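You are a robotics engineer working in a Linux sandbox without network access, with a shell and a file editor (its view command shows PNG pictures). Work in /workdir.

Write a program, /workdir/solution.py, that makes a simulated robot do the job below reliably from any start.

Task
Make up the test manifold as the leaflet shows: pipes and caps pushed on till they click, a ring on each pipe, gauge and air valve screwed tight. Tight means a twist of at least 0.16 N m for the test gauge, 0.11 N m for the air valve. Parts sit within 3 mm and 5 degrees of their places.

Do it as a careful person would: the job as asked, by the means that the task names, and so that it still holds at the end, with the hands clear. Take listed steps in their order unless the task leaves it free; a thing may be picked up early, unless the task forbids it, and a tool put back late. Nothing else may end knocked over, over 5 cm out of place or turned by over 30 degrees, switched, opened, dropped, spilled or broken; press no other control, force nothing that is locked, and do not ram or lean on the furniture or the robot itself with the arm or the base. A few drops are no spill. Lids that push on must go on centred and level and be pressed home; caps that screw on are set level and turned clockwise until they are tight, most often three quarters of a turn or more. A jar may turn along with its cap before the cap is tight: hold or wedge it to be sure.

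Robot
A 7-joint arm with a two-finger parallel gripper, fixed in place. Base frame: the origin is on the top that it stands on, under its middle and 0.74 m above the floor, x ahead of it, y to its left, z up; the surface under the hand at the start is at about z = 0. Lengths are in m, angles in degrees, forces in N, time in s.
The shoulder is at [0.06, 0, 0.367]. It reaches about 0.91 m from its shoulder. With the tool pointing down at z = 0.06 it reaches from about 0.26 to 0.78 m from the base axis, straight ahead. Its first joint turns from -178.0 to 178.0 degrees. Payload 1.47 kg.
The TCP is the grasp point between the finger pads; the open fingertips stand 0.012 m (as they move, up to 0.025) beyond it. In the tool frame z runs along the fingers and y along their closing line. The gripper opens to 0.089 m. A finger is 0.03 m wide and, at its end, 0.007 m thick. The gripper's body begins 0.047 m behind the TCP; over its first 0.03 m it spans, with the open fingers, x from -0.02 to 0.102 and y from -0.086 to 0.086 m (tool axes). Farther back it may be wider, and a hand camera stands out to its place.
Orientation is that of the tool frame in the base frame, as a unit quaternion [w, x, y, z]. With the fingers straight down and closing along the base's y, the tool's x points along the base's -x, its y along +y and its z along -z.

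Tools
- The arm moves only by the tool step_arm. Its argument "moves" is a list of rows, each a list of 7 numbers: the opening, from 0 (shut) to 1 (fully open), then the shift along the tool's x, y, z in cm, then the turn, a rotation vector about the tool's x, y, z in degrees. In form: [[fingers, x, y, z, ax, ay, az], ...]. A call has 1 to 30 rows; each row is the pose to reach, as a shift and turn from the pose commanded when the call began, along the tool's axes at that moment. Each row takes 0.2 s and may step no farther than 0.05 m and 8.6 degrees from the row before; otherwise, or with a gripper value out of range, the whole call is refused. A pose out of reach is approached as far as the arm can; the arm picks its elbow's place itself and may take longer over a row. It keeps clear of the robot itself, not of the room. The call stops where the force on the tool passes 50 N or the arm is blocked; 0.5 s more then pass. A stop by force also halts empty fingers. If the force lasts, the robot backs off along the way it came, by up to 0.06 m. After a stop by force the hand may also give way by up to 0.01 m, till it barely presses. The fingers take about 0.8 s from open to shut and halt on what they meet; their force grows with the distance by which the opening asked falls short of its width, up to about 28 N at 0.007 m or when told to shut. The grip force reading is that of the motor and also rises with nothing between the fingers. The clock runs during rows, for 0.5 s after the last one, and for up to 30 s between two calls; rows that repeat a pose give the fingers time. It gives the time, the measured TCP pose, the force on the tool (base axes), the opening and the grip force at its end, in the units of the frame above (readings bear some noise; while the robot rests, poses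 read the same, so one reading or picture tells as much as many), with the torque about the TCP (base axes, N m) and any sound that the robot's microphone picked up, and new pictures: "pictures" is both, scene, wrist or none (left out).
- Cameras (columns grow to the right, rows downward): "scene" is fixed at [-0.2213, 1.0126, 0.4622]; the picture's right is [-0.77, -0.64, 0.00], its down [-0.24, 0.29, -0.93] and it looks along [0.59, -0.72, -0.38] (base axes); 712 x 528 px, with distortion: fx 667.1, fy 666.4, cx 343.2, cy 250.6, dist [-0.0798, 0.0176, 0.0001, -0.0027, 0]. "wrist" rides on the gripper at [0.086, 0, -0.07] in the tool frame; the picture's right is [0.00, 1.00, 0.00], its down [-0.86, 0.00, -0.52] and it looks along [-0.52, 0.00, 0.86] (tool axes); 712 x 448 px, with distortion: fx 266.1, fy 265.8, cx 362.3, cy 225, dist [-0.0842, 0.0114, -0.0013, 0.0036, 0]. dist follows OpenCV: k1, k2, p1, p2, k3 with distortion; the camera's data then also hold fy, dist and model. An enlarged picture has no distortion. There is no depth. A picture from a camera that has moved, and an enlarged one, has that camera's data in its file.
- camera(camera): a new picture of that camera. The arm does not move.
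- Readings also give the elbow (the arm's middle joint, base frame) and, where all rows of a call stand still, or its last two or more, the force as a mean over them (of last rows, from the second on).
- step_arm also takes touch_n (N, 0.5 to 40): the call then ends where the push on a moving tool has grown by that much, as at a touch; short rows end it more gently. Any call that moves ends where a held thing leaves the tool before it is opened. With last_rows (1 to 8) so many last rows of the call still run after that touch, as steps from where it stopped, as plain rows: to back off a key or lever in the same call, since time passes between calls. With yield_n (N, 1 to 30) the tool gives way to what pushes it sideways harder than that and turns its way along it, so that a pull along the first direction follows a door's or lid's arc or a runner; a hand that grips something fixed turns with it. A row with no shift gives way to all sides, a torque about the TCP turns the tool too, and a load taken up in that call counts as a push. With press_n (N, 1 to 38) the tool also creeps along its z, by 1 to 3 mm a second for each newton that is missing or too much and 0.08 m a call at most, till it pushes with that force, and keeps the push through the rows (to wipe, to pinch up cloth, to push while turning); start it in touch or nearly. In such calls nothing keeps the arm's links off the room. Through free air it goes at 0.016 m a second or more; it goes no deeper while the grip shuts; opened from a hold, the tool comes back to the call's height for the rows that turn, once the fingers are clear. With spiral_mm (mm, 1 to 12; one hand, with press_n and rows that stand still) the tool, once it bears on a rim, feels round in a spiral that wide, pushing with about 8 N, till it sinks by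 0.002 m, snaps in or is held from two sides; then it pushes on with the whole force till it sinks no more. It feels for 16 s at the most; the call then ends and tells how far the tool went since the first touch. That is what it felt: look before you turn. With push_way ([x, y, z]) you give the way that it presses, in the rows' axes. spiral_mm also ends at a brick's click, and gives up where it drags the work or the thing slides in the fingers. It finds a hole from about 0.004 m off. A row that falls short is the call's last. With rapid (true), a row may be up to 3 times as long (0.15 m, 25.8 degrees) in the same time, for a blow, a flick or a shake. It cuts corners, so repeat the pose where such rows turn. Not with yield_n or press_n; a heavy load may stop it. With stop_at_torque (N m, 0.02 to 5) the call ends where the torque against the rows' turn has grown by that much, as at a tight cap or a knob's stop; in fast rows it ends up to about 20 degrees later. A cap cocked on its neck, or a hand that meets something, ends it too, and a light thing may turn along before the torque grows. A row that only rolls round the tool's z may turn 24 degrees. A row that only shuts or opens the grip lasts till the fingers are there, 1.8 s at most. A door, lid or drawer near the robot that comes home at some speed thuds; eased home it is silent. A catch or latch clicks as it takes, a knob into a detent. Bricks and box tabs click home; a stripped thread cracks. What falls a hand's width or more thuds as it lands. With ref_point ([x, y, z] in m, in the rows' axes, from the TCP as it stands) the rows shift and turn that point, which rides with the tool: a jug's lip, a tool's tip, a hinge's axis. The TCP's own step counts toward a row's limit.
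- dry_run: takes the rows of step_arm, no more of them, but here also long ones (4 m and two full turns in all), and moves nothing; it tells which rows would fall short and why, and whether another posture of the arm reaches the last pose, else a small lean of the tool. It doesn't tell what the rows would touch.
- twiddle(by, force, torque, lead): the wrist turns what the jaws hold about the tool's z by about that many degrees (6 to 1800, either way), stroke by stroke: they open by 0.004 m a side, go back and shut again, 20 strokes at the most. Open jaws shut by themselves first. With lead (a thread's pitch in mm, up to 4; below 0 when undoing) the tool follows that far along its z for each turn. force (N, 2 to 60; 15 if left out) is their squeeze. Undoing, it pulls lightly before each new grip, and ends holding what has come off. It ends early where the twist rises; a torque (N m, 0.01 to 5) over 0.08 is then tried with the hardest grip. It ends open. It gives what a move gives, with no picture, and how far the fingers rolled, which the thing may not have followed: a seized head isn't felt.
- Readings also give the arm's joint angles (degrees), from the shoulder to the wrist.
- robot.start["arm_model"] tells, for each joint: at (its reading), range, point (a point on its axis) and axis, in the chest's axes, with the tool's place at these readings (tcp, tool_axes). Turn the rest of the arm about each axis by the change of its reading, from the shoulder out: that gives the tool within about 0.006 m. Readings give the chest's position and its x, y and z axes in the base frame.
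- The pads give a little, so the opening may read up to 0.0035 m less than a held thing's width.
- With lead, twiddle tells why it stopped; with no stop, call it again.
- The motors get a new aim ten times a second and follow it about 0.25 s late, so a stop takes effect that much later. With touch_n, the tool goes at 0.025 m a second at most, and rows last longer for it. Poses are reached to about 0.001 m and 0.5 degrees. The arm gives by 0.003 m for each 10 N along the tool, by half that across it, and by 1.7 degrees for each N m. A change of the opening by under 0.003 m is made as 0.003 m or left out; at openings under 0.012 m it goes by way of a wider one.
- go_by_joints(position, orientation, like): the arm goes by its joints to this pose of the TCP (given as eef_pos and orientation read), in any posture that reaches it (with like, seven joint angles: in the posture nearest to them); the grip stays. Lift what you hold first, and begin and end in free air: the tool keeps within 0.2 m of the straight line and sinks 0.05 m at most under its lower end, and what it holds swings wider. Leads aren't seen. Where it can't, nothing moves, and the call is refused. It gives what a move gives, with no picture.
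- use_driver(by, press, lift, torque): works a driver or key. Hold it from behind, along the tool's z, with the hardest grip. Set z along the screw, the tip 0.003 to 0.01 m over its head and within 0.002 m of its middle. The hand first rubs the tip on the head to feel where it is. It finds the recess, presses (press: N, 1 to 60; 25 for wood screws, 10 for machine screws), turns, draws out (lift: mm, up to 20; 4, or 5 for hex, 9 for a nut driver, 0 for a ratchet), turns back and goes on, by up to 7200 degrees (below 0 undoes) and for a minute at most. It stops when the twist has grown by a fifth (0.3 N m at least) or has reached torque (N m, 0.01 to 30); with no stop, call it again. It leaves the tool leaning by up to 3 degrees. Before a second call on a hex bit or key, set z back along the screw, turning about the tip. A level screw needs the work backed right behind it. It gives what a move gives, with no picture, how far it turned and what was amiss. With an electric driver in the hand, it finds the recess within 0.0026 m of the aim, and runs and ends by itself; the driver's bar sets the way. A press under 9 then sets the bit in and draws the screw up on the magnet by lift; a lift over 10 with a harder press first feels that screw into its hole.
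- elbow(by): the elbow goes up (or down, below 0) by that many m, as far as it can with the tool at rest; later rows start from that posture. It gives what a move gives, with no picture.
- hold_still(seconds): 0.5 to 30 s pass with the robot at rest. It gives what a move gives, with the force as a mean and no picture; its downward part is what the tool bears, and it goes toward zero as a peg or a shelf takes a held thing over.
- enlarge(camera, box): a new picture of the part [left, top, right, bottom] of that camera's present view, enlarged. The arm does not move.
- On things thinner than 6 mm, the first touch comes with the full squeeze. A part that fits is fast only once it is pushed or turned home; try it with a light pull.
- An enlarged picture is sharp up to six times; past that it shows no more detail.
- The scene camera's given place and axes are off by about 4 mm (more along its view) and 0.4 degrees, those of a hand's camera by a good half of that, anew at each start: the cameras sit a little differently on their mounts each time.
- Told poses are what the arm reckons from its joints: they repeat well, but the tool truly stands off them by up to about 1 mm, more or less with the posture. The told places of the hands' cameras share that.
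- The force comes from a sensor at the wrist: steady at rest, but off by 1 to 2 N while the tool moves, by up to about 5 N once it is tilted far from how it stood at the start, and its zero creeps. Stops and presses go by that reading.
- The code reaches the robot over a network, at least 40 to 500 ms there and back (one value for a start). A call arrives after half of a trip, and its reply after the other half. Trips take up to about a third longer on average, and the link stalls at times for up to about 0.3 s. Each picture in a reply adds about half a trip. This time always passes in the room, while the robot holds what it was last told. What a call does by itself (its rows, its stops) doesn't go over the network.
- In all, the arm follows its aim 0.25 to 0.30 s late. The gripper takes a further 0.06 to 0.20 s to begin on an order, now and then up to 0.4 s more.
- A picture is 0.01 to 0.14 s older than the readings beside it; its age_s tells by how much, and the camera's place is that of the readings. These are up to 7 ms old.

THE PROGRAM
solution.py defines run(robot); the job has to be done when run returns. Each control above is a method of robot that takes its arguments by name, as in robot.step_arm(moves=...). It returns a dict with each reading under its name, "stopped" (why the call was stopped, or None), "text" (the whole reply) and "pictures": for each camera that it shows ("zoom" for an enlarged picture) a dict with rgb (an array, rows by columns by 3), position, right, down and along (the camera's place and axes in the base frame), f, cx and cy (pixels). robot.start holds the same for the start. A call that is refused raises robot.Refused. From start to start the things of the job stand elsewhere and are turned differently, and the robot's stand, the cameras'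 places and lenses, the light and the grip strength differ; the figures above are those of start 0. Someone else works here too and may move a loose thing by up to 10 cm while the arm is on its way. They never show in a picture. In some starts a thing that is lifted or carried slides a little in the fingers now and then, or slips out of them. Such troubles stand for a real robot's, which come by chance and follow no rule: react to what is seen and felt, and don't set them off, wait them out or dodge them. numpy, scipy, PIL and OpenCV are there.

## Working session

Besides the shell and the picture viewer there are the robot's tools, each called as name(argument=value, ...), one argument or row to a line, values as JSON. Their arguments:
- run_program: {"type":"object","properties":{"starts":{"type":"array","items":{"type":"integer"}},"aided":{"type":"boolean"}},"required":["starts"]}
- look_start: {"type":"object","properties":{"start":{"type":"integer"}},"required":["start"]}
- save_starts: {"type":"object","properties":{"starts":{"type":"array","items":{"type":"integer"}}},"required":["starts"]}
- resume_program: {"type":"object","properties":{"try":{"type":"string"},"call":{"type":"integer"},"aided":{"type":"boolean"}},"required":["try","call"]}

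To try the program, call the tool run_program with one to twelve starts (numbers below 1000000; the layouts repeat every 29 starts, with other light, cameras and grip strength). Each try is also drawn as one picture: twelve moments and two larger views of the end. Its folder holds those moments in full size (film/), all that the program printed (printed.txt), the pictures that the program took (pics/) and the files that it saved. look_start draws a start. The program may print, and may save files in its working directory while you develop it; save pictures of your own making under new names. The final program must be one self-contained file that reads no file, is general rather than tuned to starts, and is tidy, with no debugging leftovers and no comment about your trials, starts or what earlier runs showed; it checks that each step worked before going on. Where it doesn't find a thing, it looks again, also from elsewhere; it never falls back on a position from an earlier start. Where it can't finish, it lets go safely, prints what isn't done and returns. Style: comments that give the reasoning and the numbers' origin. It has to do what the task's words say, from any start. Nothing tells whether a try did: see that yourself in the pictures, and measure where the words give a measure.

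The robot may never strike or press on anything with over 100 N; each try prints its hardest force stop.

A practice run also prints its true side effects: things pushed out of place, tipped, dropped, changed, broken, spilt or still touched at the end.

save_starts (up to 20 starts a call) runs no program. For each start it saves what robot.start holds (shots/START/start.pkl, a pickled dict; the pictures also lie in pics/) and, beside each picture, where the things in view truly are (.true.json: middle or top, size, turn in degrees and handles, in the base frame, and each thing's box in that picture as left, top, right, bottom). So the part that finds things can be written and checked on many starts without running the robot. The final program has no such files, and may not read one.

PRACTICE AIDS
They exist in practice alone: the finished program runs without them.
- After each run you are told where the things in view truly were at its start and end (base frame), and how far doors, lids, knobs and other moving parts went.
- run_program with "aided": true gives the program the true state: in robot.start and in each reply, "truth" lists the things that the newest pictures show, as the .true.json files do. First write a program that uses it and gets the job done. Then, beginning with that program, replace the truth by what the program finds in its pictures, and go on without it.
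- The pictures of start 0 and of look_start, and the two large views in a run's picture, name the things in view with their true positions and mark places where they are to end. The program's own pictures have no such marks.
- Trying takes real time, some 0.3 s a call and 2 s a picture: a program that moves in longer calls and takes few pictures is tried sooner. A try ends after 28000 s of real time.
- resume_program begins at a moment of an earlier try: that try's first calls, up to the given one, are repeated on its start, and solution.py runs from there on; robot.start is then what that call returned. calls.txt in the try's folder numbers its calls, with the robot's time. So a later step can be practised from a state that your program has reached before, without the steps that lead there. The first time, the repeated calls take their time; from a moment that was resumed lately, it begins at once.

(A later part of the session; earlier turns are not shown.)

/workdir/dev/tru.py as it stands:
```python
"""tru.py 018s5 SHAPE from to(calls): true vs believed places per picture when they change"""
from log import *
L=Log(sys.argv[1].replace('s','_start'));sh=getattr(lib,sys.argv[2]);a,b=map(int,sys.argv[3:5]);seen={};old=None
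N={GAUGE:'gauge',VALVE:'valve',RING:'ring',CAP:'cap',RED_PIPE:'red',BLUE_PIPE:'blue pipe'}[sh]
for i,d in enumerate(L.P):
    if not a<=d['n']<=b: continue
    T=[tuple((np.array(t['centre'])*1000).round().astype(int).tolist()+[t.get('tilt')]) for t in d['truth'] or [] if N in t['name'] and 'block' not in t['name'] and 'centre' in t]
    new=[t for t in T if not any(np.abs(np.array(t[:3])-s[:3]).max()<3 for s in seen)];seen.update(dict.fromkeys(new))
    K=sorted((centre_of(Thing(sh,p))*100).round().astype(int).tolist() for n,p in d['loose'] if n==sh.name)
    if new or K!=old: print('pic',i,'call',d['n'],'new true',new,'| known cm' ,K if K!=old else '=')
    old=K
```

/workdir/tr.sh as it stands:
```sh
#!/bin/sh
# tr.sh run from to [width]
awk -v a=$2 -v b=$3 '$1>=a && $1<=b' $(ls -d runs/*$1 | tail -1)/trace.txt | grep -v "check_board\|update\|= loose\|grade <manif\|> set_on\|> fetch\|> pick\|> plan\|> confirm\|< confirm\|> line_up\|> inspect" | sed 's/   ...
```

```bash
cd /workdir; cd dev; export OMP_NUM_THREADS=1; for x in "93 RING 449" "94 RING 477" "95 RING 530" "100 RING 471" "102 RING 442" "103 RING 532" "101 CAP 610" "109 VALVE 157"; do set -- $x; echo "== $1 $2"; (cd ..; ./tr.sh 032_start$1 $(($3-5)) $(($3-1)) 130 | grep "grade\|touch_n"); python tru.py 032s$1 $2 $(($3-7)) $(($3+20)) | grep -v "true \[\]" | sed 's/| known.*//' | cut -c1-150; done
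```

```text
== 93 RING
444 grade <ring [445.4 191.2 0. ] tilt0.0 yaw-0.0> 0.86
446 . 5r [0.36 7. 0. ] {'touch_n': 5} [445. 191. 26.8] F [-0.3 0.7 -0.3] Tz 0.0 w 32.4 
pic 63 call 444 new true [(294, 105, 4, 0), (448, -103, 86, 0), (446, 192, 4, 0), (467, 295, 4, 0)] 
pic 64 call 453 new true [(520, 235, 4, 0)] 
== 94 RING
472 grade <ring [ 91.5 558.8 0. ] tilt0.0 yaw-0.0> 0.57
474 . 5r [ 0.36 7. -0. ] {'touch_n': 5} [ 91.7 558.5 27. ] F [-0.4 0. -0.5] Tz 0.0 w 32.0 
pic 71 call 472 new true [(260, 339, 86, 0), (340, 204, 86, 0), (91, 559, 4, 0), (339, 294, 86, 0)] 
pic 72 call 481 new true [(7, 513, 4, 0)] 
== 95 RING
525 grade <ring [408.5 295.7 0. ] tilt0.0 yaw0.0> 0.80
527 . 5r [0.36 7. 0. ] {'touch_n': 5} [408.4 295.6 26.9] F [ 0.2 -0.5 -0.5] Tz 0.01 w 32.4 
pic 87 call 525 new true [(409, 296, 4, 0), (449, -32, 86, 0), (424, 56, 86, 0), (385, -96, 86, 0)] 
pic 88 call 534 new true [(376, 349, 4, 0)] 
== 100 RING
466 grade <ring [240.3 454.7 -0. ] tilt0.0 yaw-0.0> 0.78
468 . 5r [0.36 7. 0. ] {'touch_n': 5} [240.2 454.7 26.7] F [-0.3 -0.8 -1. ] Tz 0.01 w 32.5 
pic 68 call 466 new true [(390, 155, 86, 0), (240, 454, 4, 0), (230, 514, 4, 0), (389, 245, 86, 0)] 
pic 69 call 475 new true [(307, 477, 4, 0)] 
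== 102 RING
437 grade <ring [372.7 458.1 -0. ] tilt0.0 yaw-0.0> 0.65
439 . 5r [0.36 7. 0. ] {'touch_n': 5} [372.6 458.3 26.9] F [-0.2 0. 0.3] Tz -0.01 w 32.5 
pic 66 call 437 new true [(389, 46, 86, 0), (390, -44, 86, 0), (372, 457, 4, 0), (459, 329, 4, 0)] 
pic 68 call 449 new true [(441, 471, 4, 0)] 
== 103 RING
527 grade <ring [198.1 391.3 0. ] tilt0.0 yaw-0.0> 0.83
529 . 5r [ 0.36 7. -0. ] {'touch_n': 5} [198.1 391.2 27.4] F [-0.5 0. -0.1] Tz -0.02 w 32.8 
pic 86 call 527 new true [(198, 391, 4, 180), (310, 190, 86, 0), (390, 56, 86, 0), (390, 145, 86, 0)] 
pic 87 call 536 new true [(197, 477, 4, 180)] 
== 101 CAP
607 grade <cap [ 208.8 -120.9 0. ] tilt0.0 yaw-0.0> 0.94
609 . 5r [ 0.41 6.06 -0. ] {'touch_n': 5} [ 208.3 -122.7 66.4] F [0.5 0.9 0.4] Tz -0.06 w 36.9 SHORT
pic 92 call 607 new true [(431, -248, 14, 0), (209, -121, 14, 0), (315, -237, 159, 0), (378, -173, 159, 0)] 
== 109 VALVE
154 grade <air valve [114.1 442.5 9. ] tilt90.0 yaw30.2> 0.84
156 . 5r [0.37 3.5 0. ] {'touch_n': 5} [130.5 414.4 30.4] F [ 0.4 -0.7 -0.1] Tz -0.01 w 32.8 STOP  5: the arm was blocked (forearm
pic 22 call 154 new true [(126, 421, 9, 90)] 
```

```bash
cd /workdir && ./tr.sh 032_start109 147 158 260; grep -l "was blocked" runs/*/trace.txt; grep -h "was blocked" runs/0[23]*/trace.txt | sed 's/  */ /g' | cut -c1-230; echo; ./tr.sh 032_start101 601 610 170; grep -c SHORT runs/03[12]*/trace.txt | grep -v ":0"; grep -c REFUSED runs/03[12]*/trace.txt | grep -v ":0";  grep -c OTHERPOSTURE runs/03[12]*/trace.txt | grep -v ":0"
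```

```text
147 . 2r [ 0.37 -0.02 -0. ] [130.1 428.6 185. ] F [ 0.5 -0.5 0. ] Tz -0.02 w 32.8 
148 . pic 21 [228, 37, 498, 207]
148 > study <air valve [113.7 442.6 9. ] tilt90.0 yaw30.0> Picture
148 < study <air valve [113.7 442.6 9. ] tilt90.0 yaw30.0>
148 < plan ((3.808 P[130.1 414.3 28.1]z[-0.43 0.75 -0.5 ]x120 G21 [ -0. -0. 1000.]) None)
149 . 2r [0.37 0. 0. ] [130.1 428.7 185. ] F [ 0.5 -0.5 0.1] Tz -0.02 w 32.8 
150 . J[ 77 8 4 120 0 64 0] [130.1 428.9 245.3] F [ 0.2 -0.5 0.1] Tz -0.01 w 32.8 
151 . J[ 60 30 4 131 -34 1 -8] [253.2 480.5 86. ] F [ 0.3 -0.3 0.2] Tz 0.02 w 32.8 
152 . J[ 40 52 6 142 -68 -60 -17] [129.9 413.9 97.9] F [ 0.4 -0.7 -0.1] Tz -0.01 w 32.8 
153 . 2r [0.37 0. 0. ] [130.2 414.1 97.7] F [ 0.5 -0.7 -0.1] Tz 0.0 w 32.8 
154 . pic 22 [297, 288, 429, 372]
154 grade <air valve [114.1 442.5 9. ] tilt90.0 yaw30.2> 0.84
155 . 2r [ 0.37 -0.02 -0.08] [130.1 414.1 97.8] F [ 0.6 -0.9 -0.2] Tz -0.01 w 32.8 
156 . 5r [0.37 3.5 0. ] {'touch_n': 5} [130.5 414.4 30.4] F [ 0.4 -0.7 -0.1] Tz -0.01 w 32.8 STOP  5: the arm was blocked (forearm on something outside) 
157 . 7r [ 0.37 -3.49 0. ] [130. 414. 100.5] F [ 0.7 -0.6 -0.3] Tz 0.03 w 32.8 
157 ! pick the hand was stopped on its way down to the air valve
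157 ! fetch the hand was stopped on its way down to the air valve
157 PRINT air valve: the hand was stopped on its way down to the air valve
157 > regroup [air valve (-110, -40)]
157 > clear_hand air valve
158 . 10r [ 0.37 -4.99 0. ] [130.6 413.5 201. ] F [ 0.6 -0.8 -0.1] Tz -0.01 w 32.8 
158 > find_board
158 > sees_board [349.4 322.1 -0. ] 0.250 0.450
158 > look [349.4 322.1 -0. ] 0.250 0.450
runs/019_start20/trace.txt
runs/027_start79/trace.txt
runs/032_start109/trace.txt
 17 53.1 . 12r [ 1. 1.64 -12.59] [-446. 41.5 486.5] F [ 0.1 -0.5 0.1] Tz 0.01 w 88.8 STOP stopped in row 8: the arm was blocked (arm near the robot's body) 
 17 53.1 ! look a move ended early: stopped in row 8: the arm was blocked (arm near the robot's body); the commanded pose is now the measured one
 156 366.5 . 5r [0.37 3.5 0. ] {'touch_n': 5} [130.5 414.4 30.4] F [ 0.4 -0.7 -0.1] Tz -0.01 w 32.8 STOP stopped in row 5: the arm was blocked (forearm on something outside) 

601 . 2r [ 0. 0. -0.] [ 235.3 -147.1 184.1] F [-0. 1.1 0.4] Tz -0.01 w 0.0 
602 . pic 91 [239, 41, 488, 197]
602 > study <cap [ 209.1 -121.1 -0. ] tilt0.0 yaw0.0> Picture
602 < study <cap [ 209.1 -121.1 -0. ] tilt0.0 yaw0.0>
602 < plan ((2.115 P[ 208.5 -123.3 31.4]z[ 0.13 0.48 -0.87]x-105 G24 [ 0. -0. 1000.]) None)
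603 . 2r [0.41 0. 0. ] [ 235.3 -147.1 184. ] F [-0.1 1.1 0.4] Tz 0.0 w 36.9 
604 . J[-58 -14 -2 163 26 55 27] [ 223.6 -135.6 161.2] F [0.2 0.8 0. ] Tz -0.07 w 36.9 
605 . J[-55 -2 -2 166 33 42 17] [ 208.2 -123.9 101.2] F [0.4 1.3 0.8] Tz -0.07 w 36.9 
606 . 2r [ 0.41 0. -0. ] [ 208.4 -123.5 101. ] F [0.6 1.1 0.5] Tz -0.05 w 36.9 
607 . pic 92 [305, 120, 424, 195]
607 grade <cap [ 208.8 -120.9 0. ] tilt0.0 yaw-0.0> 0.94
608 . 2r [0.41 0.01 0. ] [ 208.4 -123.5 101. ] F [0.6 1.1 0.5] Tz -0.05 w 36.9 
609 . 5r [ 0.41 6.06 -0. ] {'touch_n': 5} [ 208.3 -122.7 66.4] F [0.5 0.9 0.4] Tz -0.06 w 36.9 SHORT
610 . 7r [ 0.41 -6.05 0. ] [ 208.1 -122.5 135.8] F [0.3 1.1 0.5] Tz -0.08 w 36.9 
610 ! pick the hand was stopped on its way down to the cap
610 ! fetch the hand was stopped on its way down to the cap
610 PRINT cap: the hand was stopped on its way down to the cap
610 > regroup [cap (-20, -40)]
610 > clear_hand cap
runs/032_start101/trace.txt:1
runs/031_start105/trace.txt:2
runs/031_start110/trace.txt:2
runs/031_start115/trace.txt:3
runs/031_start87/trace.txt:2
runs/031_start88/trace.txt:1
runs/031_start90/trace.txt:3
runs/031_start91/trace.txt:7
runs/031_start92/trace.txt:3
runs/031_start96/trace.txt:1
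runs/032_start100/trace.txt:4
runs/032_start101/trace.txt:2
runs/032_start104/trace.txt:1
runs/032_start109/trace.txt:2
runs/032_start114/trace.txt:2
runs/032_start93/trace.txt:1
runs/032_start94/trace.txt:1
runs/032_start95/trace.txt:1
runs/032_start97/trace.txt:1
runs/031_start105/trace.txt:1
runs/031_start108/trace.txt:1
runs/031_start110/trace.txt:1
runs/031_start87/trace.txt:1
runs/031_start89/trace.txt:3
runs/031_start90/trace.txt:1
runs/031_start91/trace.txt:4
runs/031_start92/trace.txt:2
runs/031_start96/trace.txt:3
runs/032_start100/trace.txt:3
runs/032_start101/trace.txt:1
runs/032_start102/trace.txt:1
runs/032_start103/trace.txt:2
runs/032_start109/trace.txt:3
runs/032_start93/trace.txt:1
runs/032_start95/trace.txt:2
runs/032_start97/trace.txt:1
runs/032_start98/trace.txt:2
```

```bash
cd /workdir && ls && wc -l src/*.py && cat build.sh
```

```text
build.sh
dev
mont.py
pics
runs
short.sh
shots
solution.py
src
start0
tmp
tr.sh
two.sh
    29 src/00_head.py
    86 src/10_geom.py
   133 src/20_kin.py
    80 src/30_world.py
   167 src/35_shapes.py
   220 src/40_arm.py
   158 src/50_eye.py
   256 src/55_fit.py
   139 src/60_bench.py
   239 src/70_plan.py
   217 src/80_scout.py
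   344 src/90_job.py
  2068 total
#!/bin/sh
# build.sh [extra files]: solution.py = src/*.py + extras
cd /workdir; cat src/*.py > dev/lib.py; cat src/*.py "$@" > solution.py
```

```bash
cd /workdir && cat src/20_kin.py && cat src/40_arm.py
```

```text
# ---------------------------------------------------------------- the robot's shape

FULL_OPENING = 0.0888
PAD_HALF_WIDTH = 15 * MM
LENS, CAMERA = (0.086, 0, -0.07), (0.09, 0, -0.085)     # in the tool frame: eye point, housing's middle


def fingertip(opening):
    """How far the tips stand beyond the TCP: 12 mm when open (data sheet), then
    farther as they swing on 55 mm links that are parallel at an 18 mm opening."""
    return np.sqrt(0.055 ** 2 - (opening / 2 - 9 * MM) ** 2) - 30 * MM


def box_skin(xs, ys, zs, spacing):
    """Points all over the faces of a box, given by its limits."""
    ticks = [np.linspace(a, b, int(np.ceil(abs(b - a) / spacing)) + 1) for a, b in (xs, ys, zs)]
    points = grid(*ticks)
    return points[((points == points.min(0)) | (points == points.max(0))).any(1)]


@lru_cache(maxsize=None)
def hand_balls(opening_mm):
    """The hand as balls (x, y, z, radius) in the tool frame. The pads are exact; the
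    farther a piece is from them, the more it is padded."""
    inner, tip = opening_mm / 2, fingertip(opening_mm * MM) / MM
    openings = (0, 21, 53, 89)
    knuckle = (0, np.interp(opening_mm, openings, (51, 62, 74, 86)),
               np.interp(opening_mm, openings, (-41, -43, -52, -69)))
    joint = (0, inner + 32, tip - 62)
    link = np.linspace((0, inner + 15, tip - 43), joint, 4)
    pad = np.vstack([box_skin((-15, 15), (inner, inner + 7), (tip - 44, tip), 7.5),
                     grid((-8, 0, 8), [inner + 14], np.linspace(tip - 44, tip - 11, 5))])
    links = np.vstack([link - 12 * X, link, link + 12 * X, np.linspace(joint, knuckle, 4),
                       np.linspace(knuckle, (0, 50, -90), 5)])
    body = []
    for z, back, front in zip(np.linspace(-50, -150, 8), np.linspace(-19, -35, 8),
                              np.linspace(27, 35, 8)):
        layer = box_skin((back, front), (-48, 48), (z, z), 12)
        rim = (np.abs(layer[:, 1]) > 47) | (layer[:, 0] < back + 1) | (layer[:, 0] > front - 1)
        body.append(layer[rim] if body else layer)
    fittings = np.vstack([box_skin((-55, -35), (-16, 16), (-120, -83), 20),
                          grid([0], (-11, 0, 11), [0]).repeat(4, 0)
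                          + np.tile([(75, 0, -81), (96, 0, -68), (108, 0, -87), (86, 0, -101)], (3, 1)),
                          np.linspace((40, 0, -124), (78, 0, -96), 4)])
    mirror = (1, -1, 1)
    pieces = [(pad, 0), (pad * mirror, 0), (links, 4), (links * mirror, 4),
              (np.vstack(body), 5), (fittings, 6)]
    return np.vstack([np.c_[points, np.full(len(points), r)] for points, r in pieces]) * MM


class Kinematics:
    """The arm as robot.start["arm_model"] tells it. Postures come in stacks (n x 7)."""

    def __init__(self, start):
        model = start["arm_model"]
        chest = pose_of(np.array(start["chest axes"]).T, start["chest position"])
        self.at = np.radians(model["at"])
        self.low, self.high = np.radians(model["range"]).T
        self.low[3] = np.radians(22)        # straight moves count the arm as stretched at 24
        self.high[5] = np.radians(140)      # bent farther, the hand may meet the forearm
        self.axes = unit(np.array(model["axis"]) @ chest[:3, :3].T)
        self.points = apply(chest, model["point"])
        self.tool = chest @ pose_of(np.array(model["tool_axes"]).T, model["tcp"])
        self.shoulder = self.points[0]
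        self.cross = np.array([np.cross(np.eye(3), axis) for axis in self.axes])

        # Balls along the links: (the joint that they ride behind, centre, radius).
        _, shoulder, upper, elbow, wrist, _, flange = self.points
        forearm = wrist - self.axes[4] * ((wrist - elbow) @ self.axes[4])
        knuckle = flange - self.axes[6] * ((flange - wrist) @ self.axes[6])
        balls = [(2, p, 0.065) for p in np.linspace(shoulder, upper, 5)[1:]]
        balls += [(3, elbow, 0.08)]
        balls += [(3, p, 0.055) for p in np.linspace(forearm, wrist, 7)]
        balls += [(5, knuckle, 0.055), (5, (knuckle + flange) / 2, 0.048), (5, flange, 0.048)]
        self.ball_joint, self.ball_centre, self.ball_radius = map(np.array, zip(*balls))

    def motions(self, postures):
        """How each link has moved from the model's posture (n x 7 x 4 x 4)."""
        angle = (postures - self.at)[..., None, None]
        each = np.zeros(postures.shape + (4, 4))
        axes = np.eye(3) + np.sin(angle) * self.cross + (1 - np.cos(angle)) * (self.cross @ self.cross)
        each[..., :3, :3] = axes
        each[..., :3, 3] = self.points - (axes @ self.points[..., None])[..., 0]
        each[..., 3, 3] = 1
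        for joint in range(1, 7):
            each[:, joint] = each[:, joint - 1] @ each[:, joint]
        return each

    def tool_poses(self, postures):
        return self.motions(postures)[:, 6] @ self.tool

    def link_centres(self, postures):
        moved = self.motions(postures)[:, self.ball_joint]
        return (moved[..., :3, :3] @ self.ball_centre[..., None])[..., 0] + moved[..., :3, 3]

    def solve(self, poses, seeds, spare=6, rounds=40):
        """Damped least squares from the seeds, keeping `spare` degrees off the joint
        limits. Gives the postures and which of them reach their pose."""
        postures = np.array(seeds, float)
        low, high = self.low + np.radians(spare), self.high - np.radians(spare)
        busy = np.arange(len(postures))
        for _ in range(rounds):
            moved = self.motions(postures[busy])
            tool = moved[:, 6] @ self.tool
            twist = Rotation.from_matrix(poses[busy, :3, :3] @ np.swapaxes(tool[:, :3, :3], 1, 2))
            # A radian counts as 0.3 m, about the hand's length.
            error = np.hstack([poses[busy, :3, 3] - tool[:, :3, 3], 0.3 * twist.as_rotvec()])
            off = np.linalg.norm(error, axis=1) > 0.3 * MM
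            busy, moved, tool, error = busy[off], moved[off], tool[off], error[off]
            if not len(busy):
                break
            axes = (moved[..., :3, :3] @ self.axes[..., None])[..., 0]
            points = (moved[..., :3, :3] @ self.points[..., None])[..., 0] + moved[..., :3, 3]
            rates = np.concatenate([np.cross(axes, tool[:, None, :3, 3] - points), 0.3 * axes], 2)
            normal = np.swapaxes(rates, 1, 2) @ rates + 3e-4 * np.eye(6)
            step = (rates @ np.linalg.solve(normal, error[..., None]))[..., 0]
            step /= np.maximum(1, np.abs(step).max(1, keepdims=True) / 0.4)
            postures[busy] = np.clip(postures[busy] + step, low, high)
        reached = np.ones(len(postures), bool)
        reached[busy] = False
        return postures, reached

    def seeds(self, pose):
        """Postures to solve a pose from: the elbow up or to a side, the wrist any way round."""
        azimuth = heading(apply(pose, -0.25 * Z) - self.shoulder)
        seeds = np.radians([(azimuth - side, 0, side, 125, roll, bend, 0) for side in (0, -50, 50)
                            for roll, bend in ((0, 55), (-80, 55), (80, 55), (-140, -45), (140, -45))])
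        x_axis = np.swapaxes(self.tool_poses(seeds)[:, :3, :3], 1, 2) @ pose[:3, 0]
        seeds[:, 6] = np.arctan2(x_axis[:, 1], x_axis[:, 0])
        other_way = seeds[np.abs(seeds[:, 6]) > 2.2] * (1, 1, 1, 1, 1, 1, -1)
        return np.clip(np.vstack([seeds, other_way]), self.low, self.high)


# ---------------------------------------------------------------- moving

class Arm:
    """Straight moves and collision-checked joint moves.

    Rows count from the commanded pose, which the arm meets only to 0.5 mm or so.
    That pose is kept here as `aim`, so that such errors do not add up.
    """

    def __init__(self, robot, obstacles):
        self.robot = robot
        self.obstacles = obstacles          # a function that gives the present solids
        self.kin = Kinematics(robot.start)
        self.load = None                    # balls round a held part, in the tool frame
        self.clicked = False
        self.note(robot.start)
        self.aim = self.pose
        self.opening = min(self.width, FULL_OPENING)

    def note(self, reply):
        w, x, y, z = reply["orientation"]
        self.pose = pose_of(Rotation.from_quat([x, y, z, w]).as_matrix(), reply["eef_pos"])
        self.posture = np.radians(reply["joint angles"])
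        self.width = reply["grip_width"]
        self.force = np.array(reply.get("mean force", reply["contact_force"]), float)
        self.torque = np.array(reply["wrist_torque"], float)
        self.stopped = reply["stopped"] or ("out of reach" if "out of reach" in reply["text"] else "")
        self.clicked |= any(sound in str(reply.get("heard")) for sound in ("snap", "click"))

    def check_load(self):
        """Jaws that have got to the opening asked, give or take 2 mm, are empty."""
        if self.load is not None and (self.width < self.opening + 2 * MM or "left the tool" in self.stopped):
            self.load = None
            raise Setback("the part slipped out of the fingers")

    def follow(self, poses, **options):
        """Run through the poses, a row each. Tells whether it got to the end."""
        for first in range(0, len(poses), 30):
            batch = poses[first:first + 30]
            steps = inverse(self.aim) @ np.array(batch)
            turns = Rotation.from_matrix(steps[:, :3, :3]).as_rotvec(degrees=True)
            rows = np.c_[np.full(len(batch), self.opening / FULL_OPENING), steps[:, :3, 3] * 100, turns]
            try:
                self.note(self.robot.step_arm(moves=rows.tolist(), **options))
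            except self.robot.Refused as refusal:
                raise Setback(f"a move was refused: {refusal}") from None
            # A stop moves the commanded pose; that shows at the latest when the arm is free again.
            astray = np.linalg.norm((self.pose - batch[-1])[:3, 3]) > 1.5 * MM and np.linalg.norm(self.force) < 3
            self.aim = self.pose if self.stopped or "press_n" in options or astray else batch[-1]
            self.check_load()
            if self.stopped:
                return False
        return True

    def line(self, goal, speed=0.1, settle=1, **options):
        """Go straight to the goal at `speed` m/s (a row takes 0.2 s), then rest for some rows."""
        way = goal[:3, 3] - self.aim[:3, 3]
        twist = Rotation.from_matrix(goal[:3, :3] @ self.aim[:3, :3].T).as_rotvec()
        count = int(max(np.linalg.norm(way) / (0.2 * speed), np.linalg.norm(twist) / np.radians(6))) + 1
        poses = [pose_of(Rotation.from_rotvec(twist * part).as_matrix() @ self.aim[:3, :3],
                         self.aim[:3, 3] + way * part) for part in np.arange(1, count + 1) / count]
        return self.follow(poses + [goal] * settle, **options)

    def nudge(self, by, **options):
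        return self.line(shift(by) @ self.aim, **options)

    def rest(self, rows=3):
        self.follow([self.aim] * rows)

    def jaws(self, opening):
        self.load, self.opening = None, min(opening, FULL_OPENING)
        self.rest(2)

    def squeeze(self, width):
        """Grips with full force, and tells whether a thing of about this width is held (the pads
        give by up to 3.5 mm). Jaws told to shut would flick a slipping part away."""
        self.jaws(width - 8 * MM)
        return abs(self.width - width) < 4.5 * MM

    # -- planning

    def clearance(self, postures, solids=None):
        """For each posture, the least gap of the links, the hand and its load to anything.
        The room behind the robot and overhead is never looked at, so the tool keeps out of it."""
        solids = self.obstacles() if solids is None else solids
        poses = self.kin.tool_poses(postures)
        gaps = [self.link_clearance(postures, solids), poses[:, 0, 3] + 0.2, 0.72 - poses[:, 2, 3],
                *hand_clearance(solids, poses, max(self.opening, self.width))]
        if self.load is not None:
            centres = apply(poses, self.load[:, :3])
            gaps.append((np.minimum(distance_to(solids, centres), centres[..., 2]) - self.load[:, 3]).min(1))
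        return np.min(gaps, axis=0)

    def link_clearance(self, postures, solids):
        """The links' gap to the solids, the bench and the robot itself. The upper arm
        (the first four balls) starts inside the column and is too high to meet anything."""
        centres, radius = self.kin.link_centres(postures), self.kin.ball_radius
        room = (np.minimum(distance_to(solids, centres), centres[..., 2]) - radius)[:, 4:].min(1)
        camera = apply(self.kin.tool_poses(postures), [CAMERA])
        own = (np.linalg.norm(centres - camera, axis=2) - radius)[:, :-3].min(1) - 0.025
        # With the upper arm twisted, the 0.4 m forearm cannot fold up all the way.
        fold = 0.4 * (np.radians((50, 167)) - np.abs(postures[:, 2:4])).max(1)
        return np.min([room, own, fold], axis=0)

    def posture_for(self, poses, prefer=None):
        """The best posture at the first pose from which straight moves reach the
        others, with its cost; None if there is none."""
        seeds = np.vstack([self.posture, self.kin.seeds(poses[0])])
        solids = self.obstacles()
        first, cost = None, np.zeros(len(seeds))
        for pose in poses:
            postures, good = self.kin.solve(np.broadcast_to(pose, (len(seeds), 4, 4)), seeds)
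            good &= self.link_clearance(postures, solids) > 5 * MM
            first = postures if first is None else first
            spare = np.minimum(postures - self.kin.low, self.kin.high - postures).min(1)
            cost += 4 * np.maximum(0, 0.35 - spare) / len(poses)
            first, seeds, cost = first[good], postures[good], cost[good]
            if not len(seeds):
                return None
        # Best with the elbow up, the wrist not rolled over, and little way to go.
        cost += 0.3 * np.abs(first[:, 2]) + 0.25 * np.abs(first[:, 4]) + 1.5 * (np.abs(first[:, 4]) > 2)
        cost += 0.25 * np.abs(first - self.posture).max(1)
        # The robot refuses some joint moves that end within 20 mm of its stand and column.
        gap = np.minimum(self.link_clearance(first, STAND), hand_clearance(STAND, poses[0][None], self.opening)[0])
        cost += 2.5 * ramp(gap, 25 * MM, 10 * MM)
        if prefer is not None:
            cost += prefer(first)
        return first[np.argmin(cost)], float(cost.min())

    def raised(self, posture, height):
        """The posture after a lift by this much, or as near to that as the arm gets."""
        pose = self.kin.tool_poses(posture[None])[0]
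        outward = (pose[:3, 3] - self.kin.shoulder) * (1, 1, 0)
        # The arm rises best 0.35 to 0.6 m from its column, so a high lift heads there.
        aside = unit(outward) * np.clip(np.linalg.norm(outward), 0.35, 0.6) - outward
        way = height * Z + aside * ramp(height, 0.04, 0.2)
        for part in (0.25, 0.5, 0.75, 1):
            found, reached = self.kin.solve((shift(way * part) @ pose)[None], posture[None])
            if not reached[0]:
                break
            posture = found[0]
        return posture

    def stopovers(self, ends):
        """Postures worth passing through: above the two ends, then scattered between those."""
        above = [[self.raised(end, height) for end in ends] for height in (0.06, 0.12, 0.2, 0.3)]
        yield from itertools.chain(*above)
        scatter = np.random.default_rng(0)
        for spread in np.linspace(0.1, 0.8, 400):
            a, b = above[scatter.integers(len(above))]
            yield np.clip(a + scatter.random(7) * (b - a) + scatter.normal(0, spread, 7),
                          self.kin.low + 0.1, self.kin.high - 0.1)

    def route(self, goal):
        """Postures that lead to the goal by clear, straight runs of the joints. A tree of
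        such runs grows from each end, until one stopover belongs to both."""
        solids, ends = self.obstacles(), np.array([self.posture, goal])
        end_gaps, end_places = self.clearance(ends, solids), self.kin.tool_poses(ends)[:, :3, 3]

        def clear(a, b):
            """20 mm on the way, half of that near the ends, or less where an end is tighter."""
            postures = np.linspace(a, b, int(np.abs(b - a).max() / np.radians(2)) + 2)
            away = np.linalg.norm(self.kin.tool_poses(postures)[:, None, :3, 3] - end_places, axis=2)
            wanted = (np.minimum(end_gaps - 3 * MM, 10 * MM) + 0.15 * np.maximum(0, away - 0.06)).min(1)
            return (self.clearance(postures, solids) >= np.minimum(wanted, 20 * MM)).all()

        if clear(*ends):
            return [goal]
        trees = [[[end]] for end in ends]
        for stop in filter(lambda posture: clear(posture, posture), self.stopovers(ends)):
            joined = []
            for tree in trees:
                nearest = sorted(tree[1:], key=lambda path: np.linalg.norm(path[-1] - stop))[:3]
                path = next((path for path in tree[:1] + sorted(nearest, key=len) if clear(path[-1], stop)), None)
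                if path:
                    tree.append(path + [stop])
                    joined.append(path)
            if len(joined) == 2:
                return joined[0][1:] + [stop] + joined[1][::-1]
        raise Setback("there is no clear way for the arm")

    def run_joints(self, goal, splits=3):
        """One straight run of the joints. The robot takes a way of its own where the tool
        would sag or stray, so such a run, like a refused one, is made in halves."""
        start = self.posture
        if np.abs(goal - start).max() < 0.005:
            return
        poses = self.kin.tool_poses(np.linspace(start, goal, 12))
        places = poses[:, :3, 3]
        sag = min(places[0, 2], places[-1, 2]) - places[:, 2].min()
        stray = np.linalg.norm(places - np.linspace(places[0], places[-1], 12), axis=1).max()
        if (sag < 0.03 and stray < 0.12) or not splits:
            x, y, z, w = Rotation.from_matrix(poses[-1, :3, :3]).as_quat().tolist()
            try:
                self.note(self.robot.go_by_joints(position=places[-1].tolist(), orientation=[w, x, y, z],
                                                  like=np.degrees(goal).tolist()))
            except self.robot.Refused as refusal:
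                if not splits:
                    raise Setback(f"a joint move was refused: {refusal}") from None
            else:
                self.aim = self.pose if self.stopped else poses[-1]
                self.check_load()
                if self.stopped:
                    raise Setback(f"a joint move ended early: {self.stopped}")
                return
        self.run_joints((start + goal) / 2, splits - 1)
        self.run_joints(goal, splits - 1)

    def travel(self, pose, posture=None):
        """Go to a pose in free air, round whatever is in the way."""
        if posture is None:
            found = self.posture_for([pose])
            if found is None:
                raise Setback("a pose is out of reach")
            posture = found[0]
        for stop in self.route(posture):
            self.run_joints(stop)
        self.line(pose)
```

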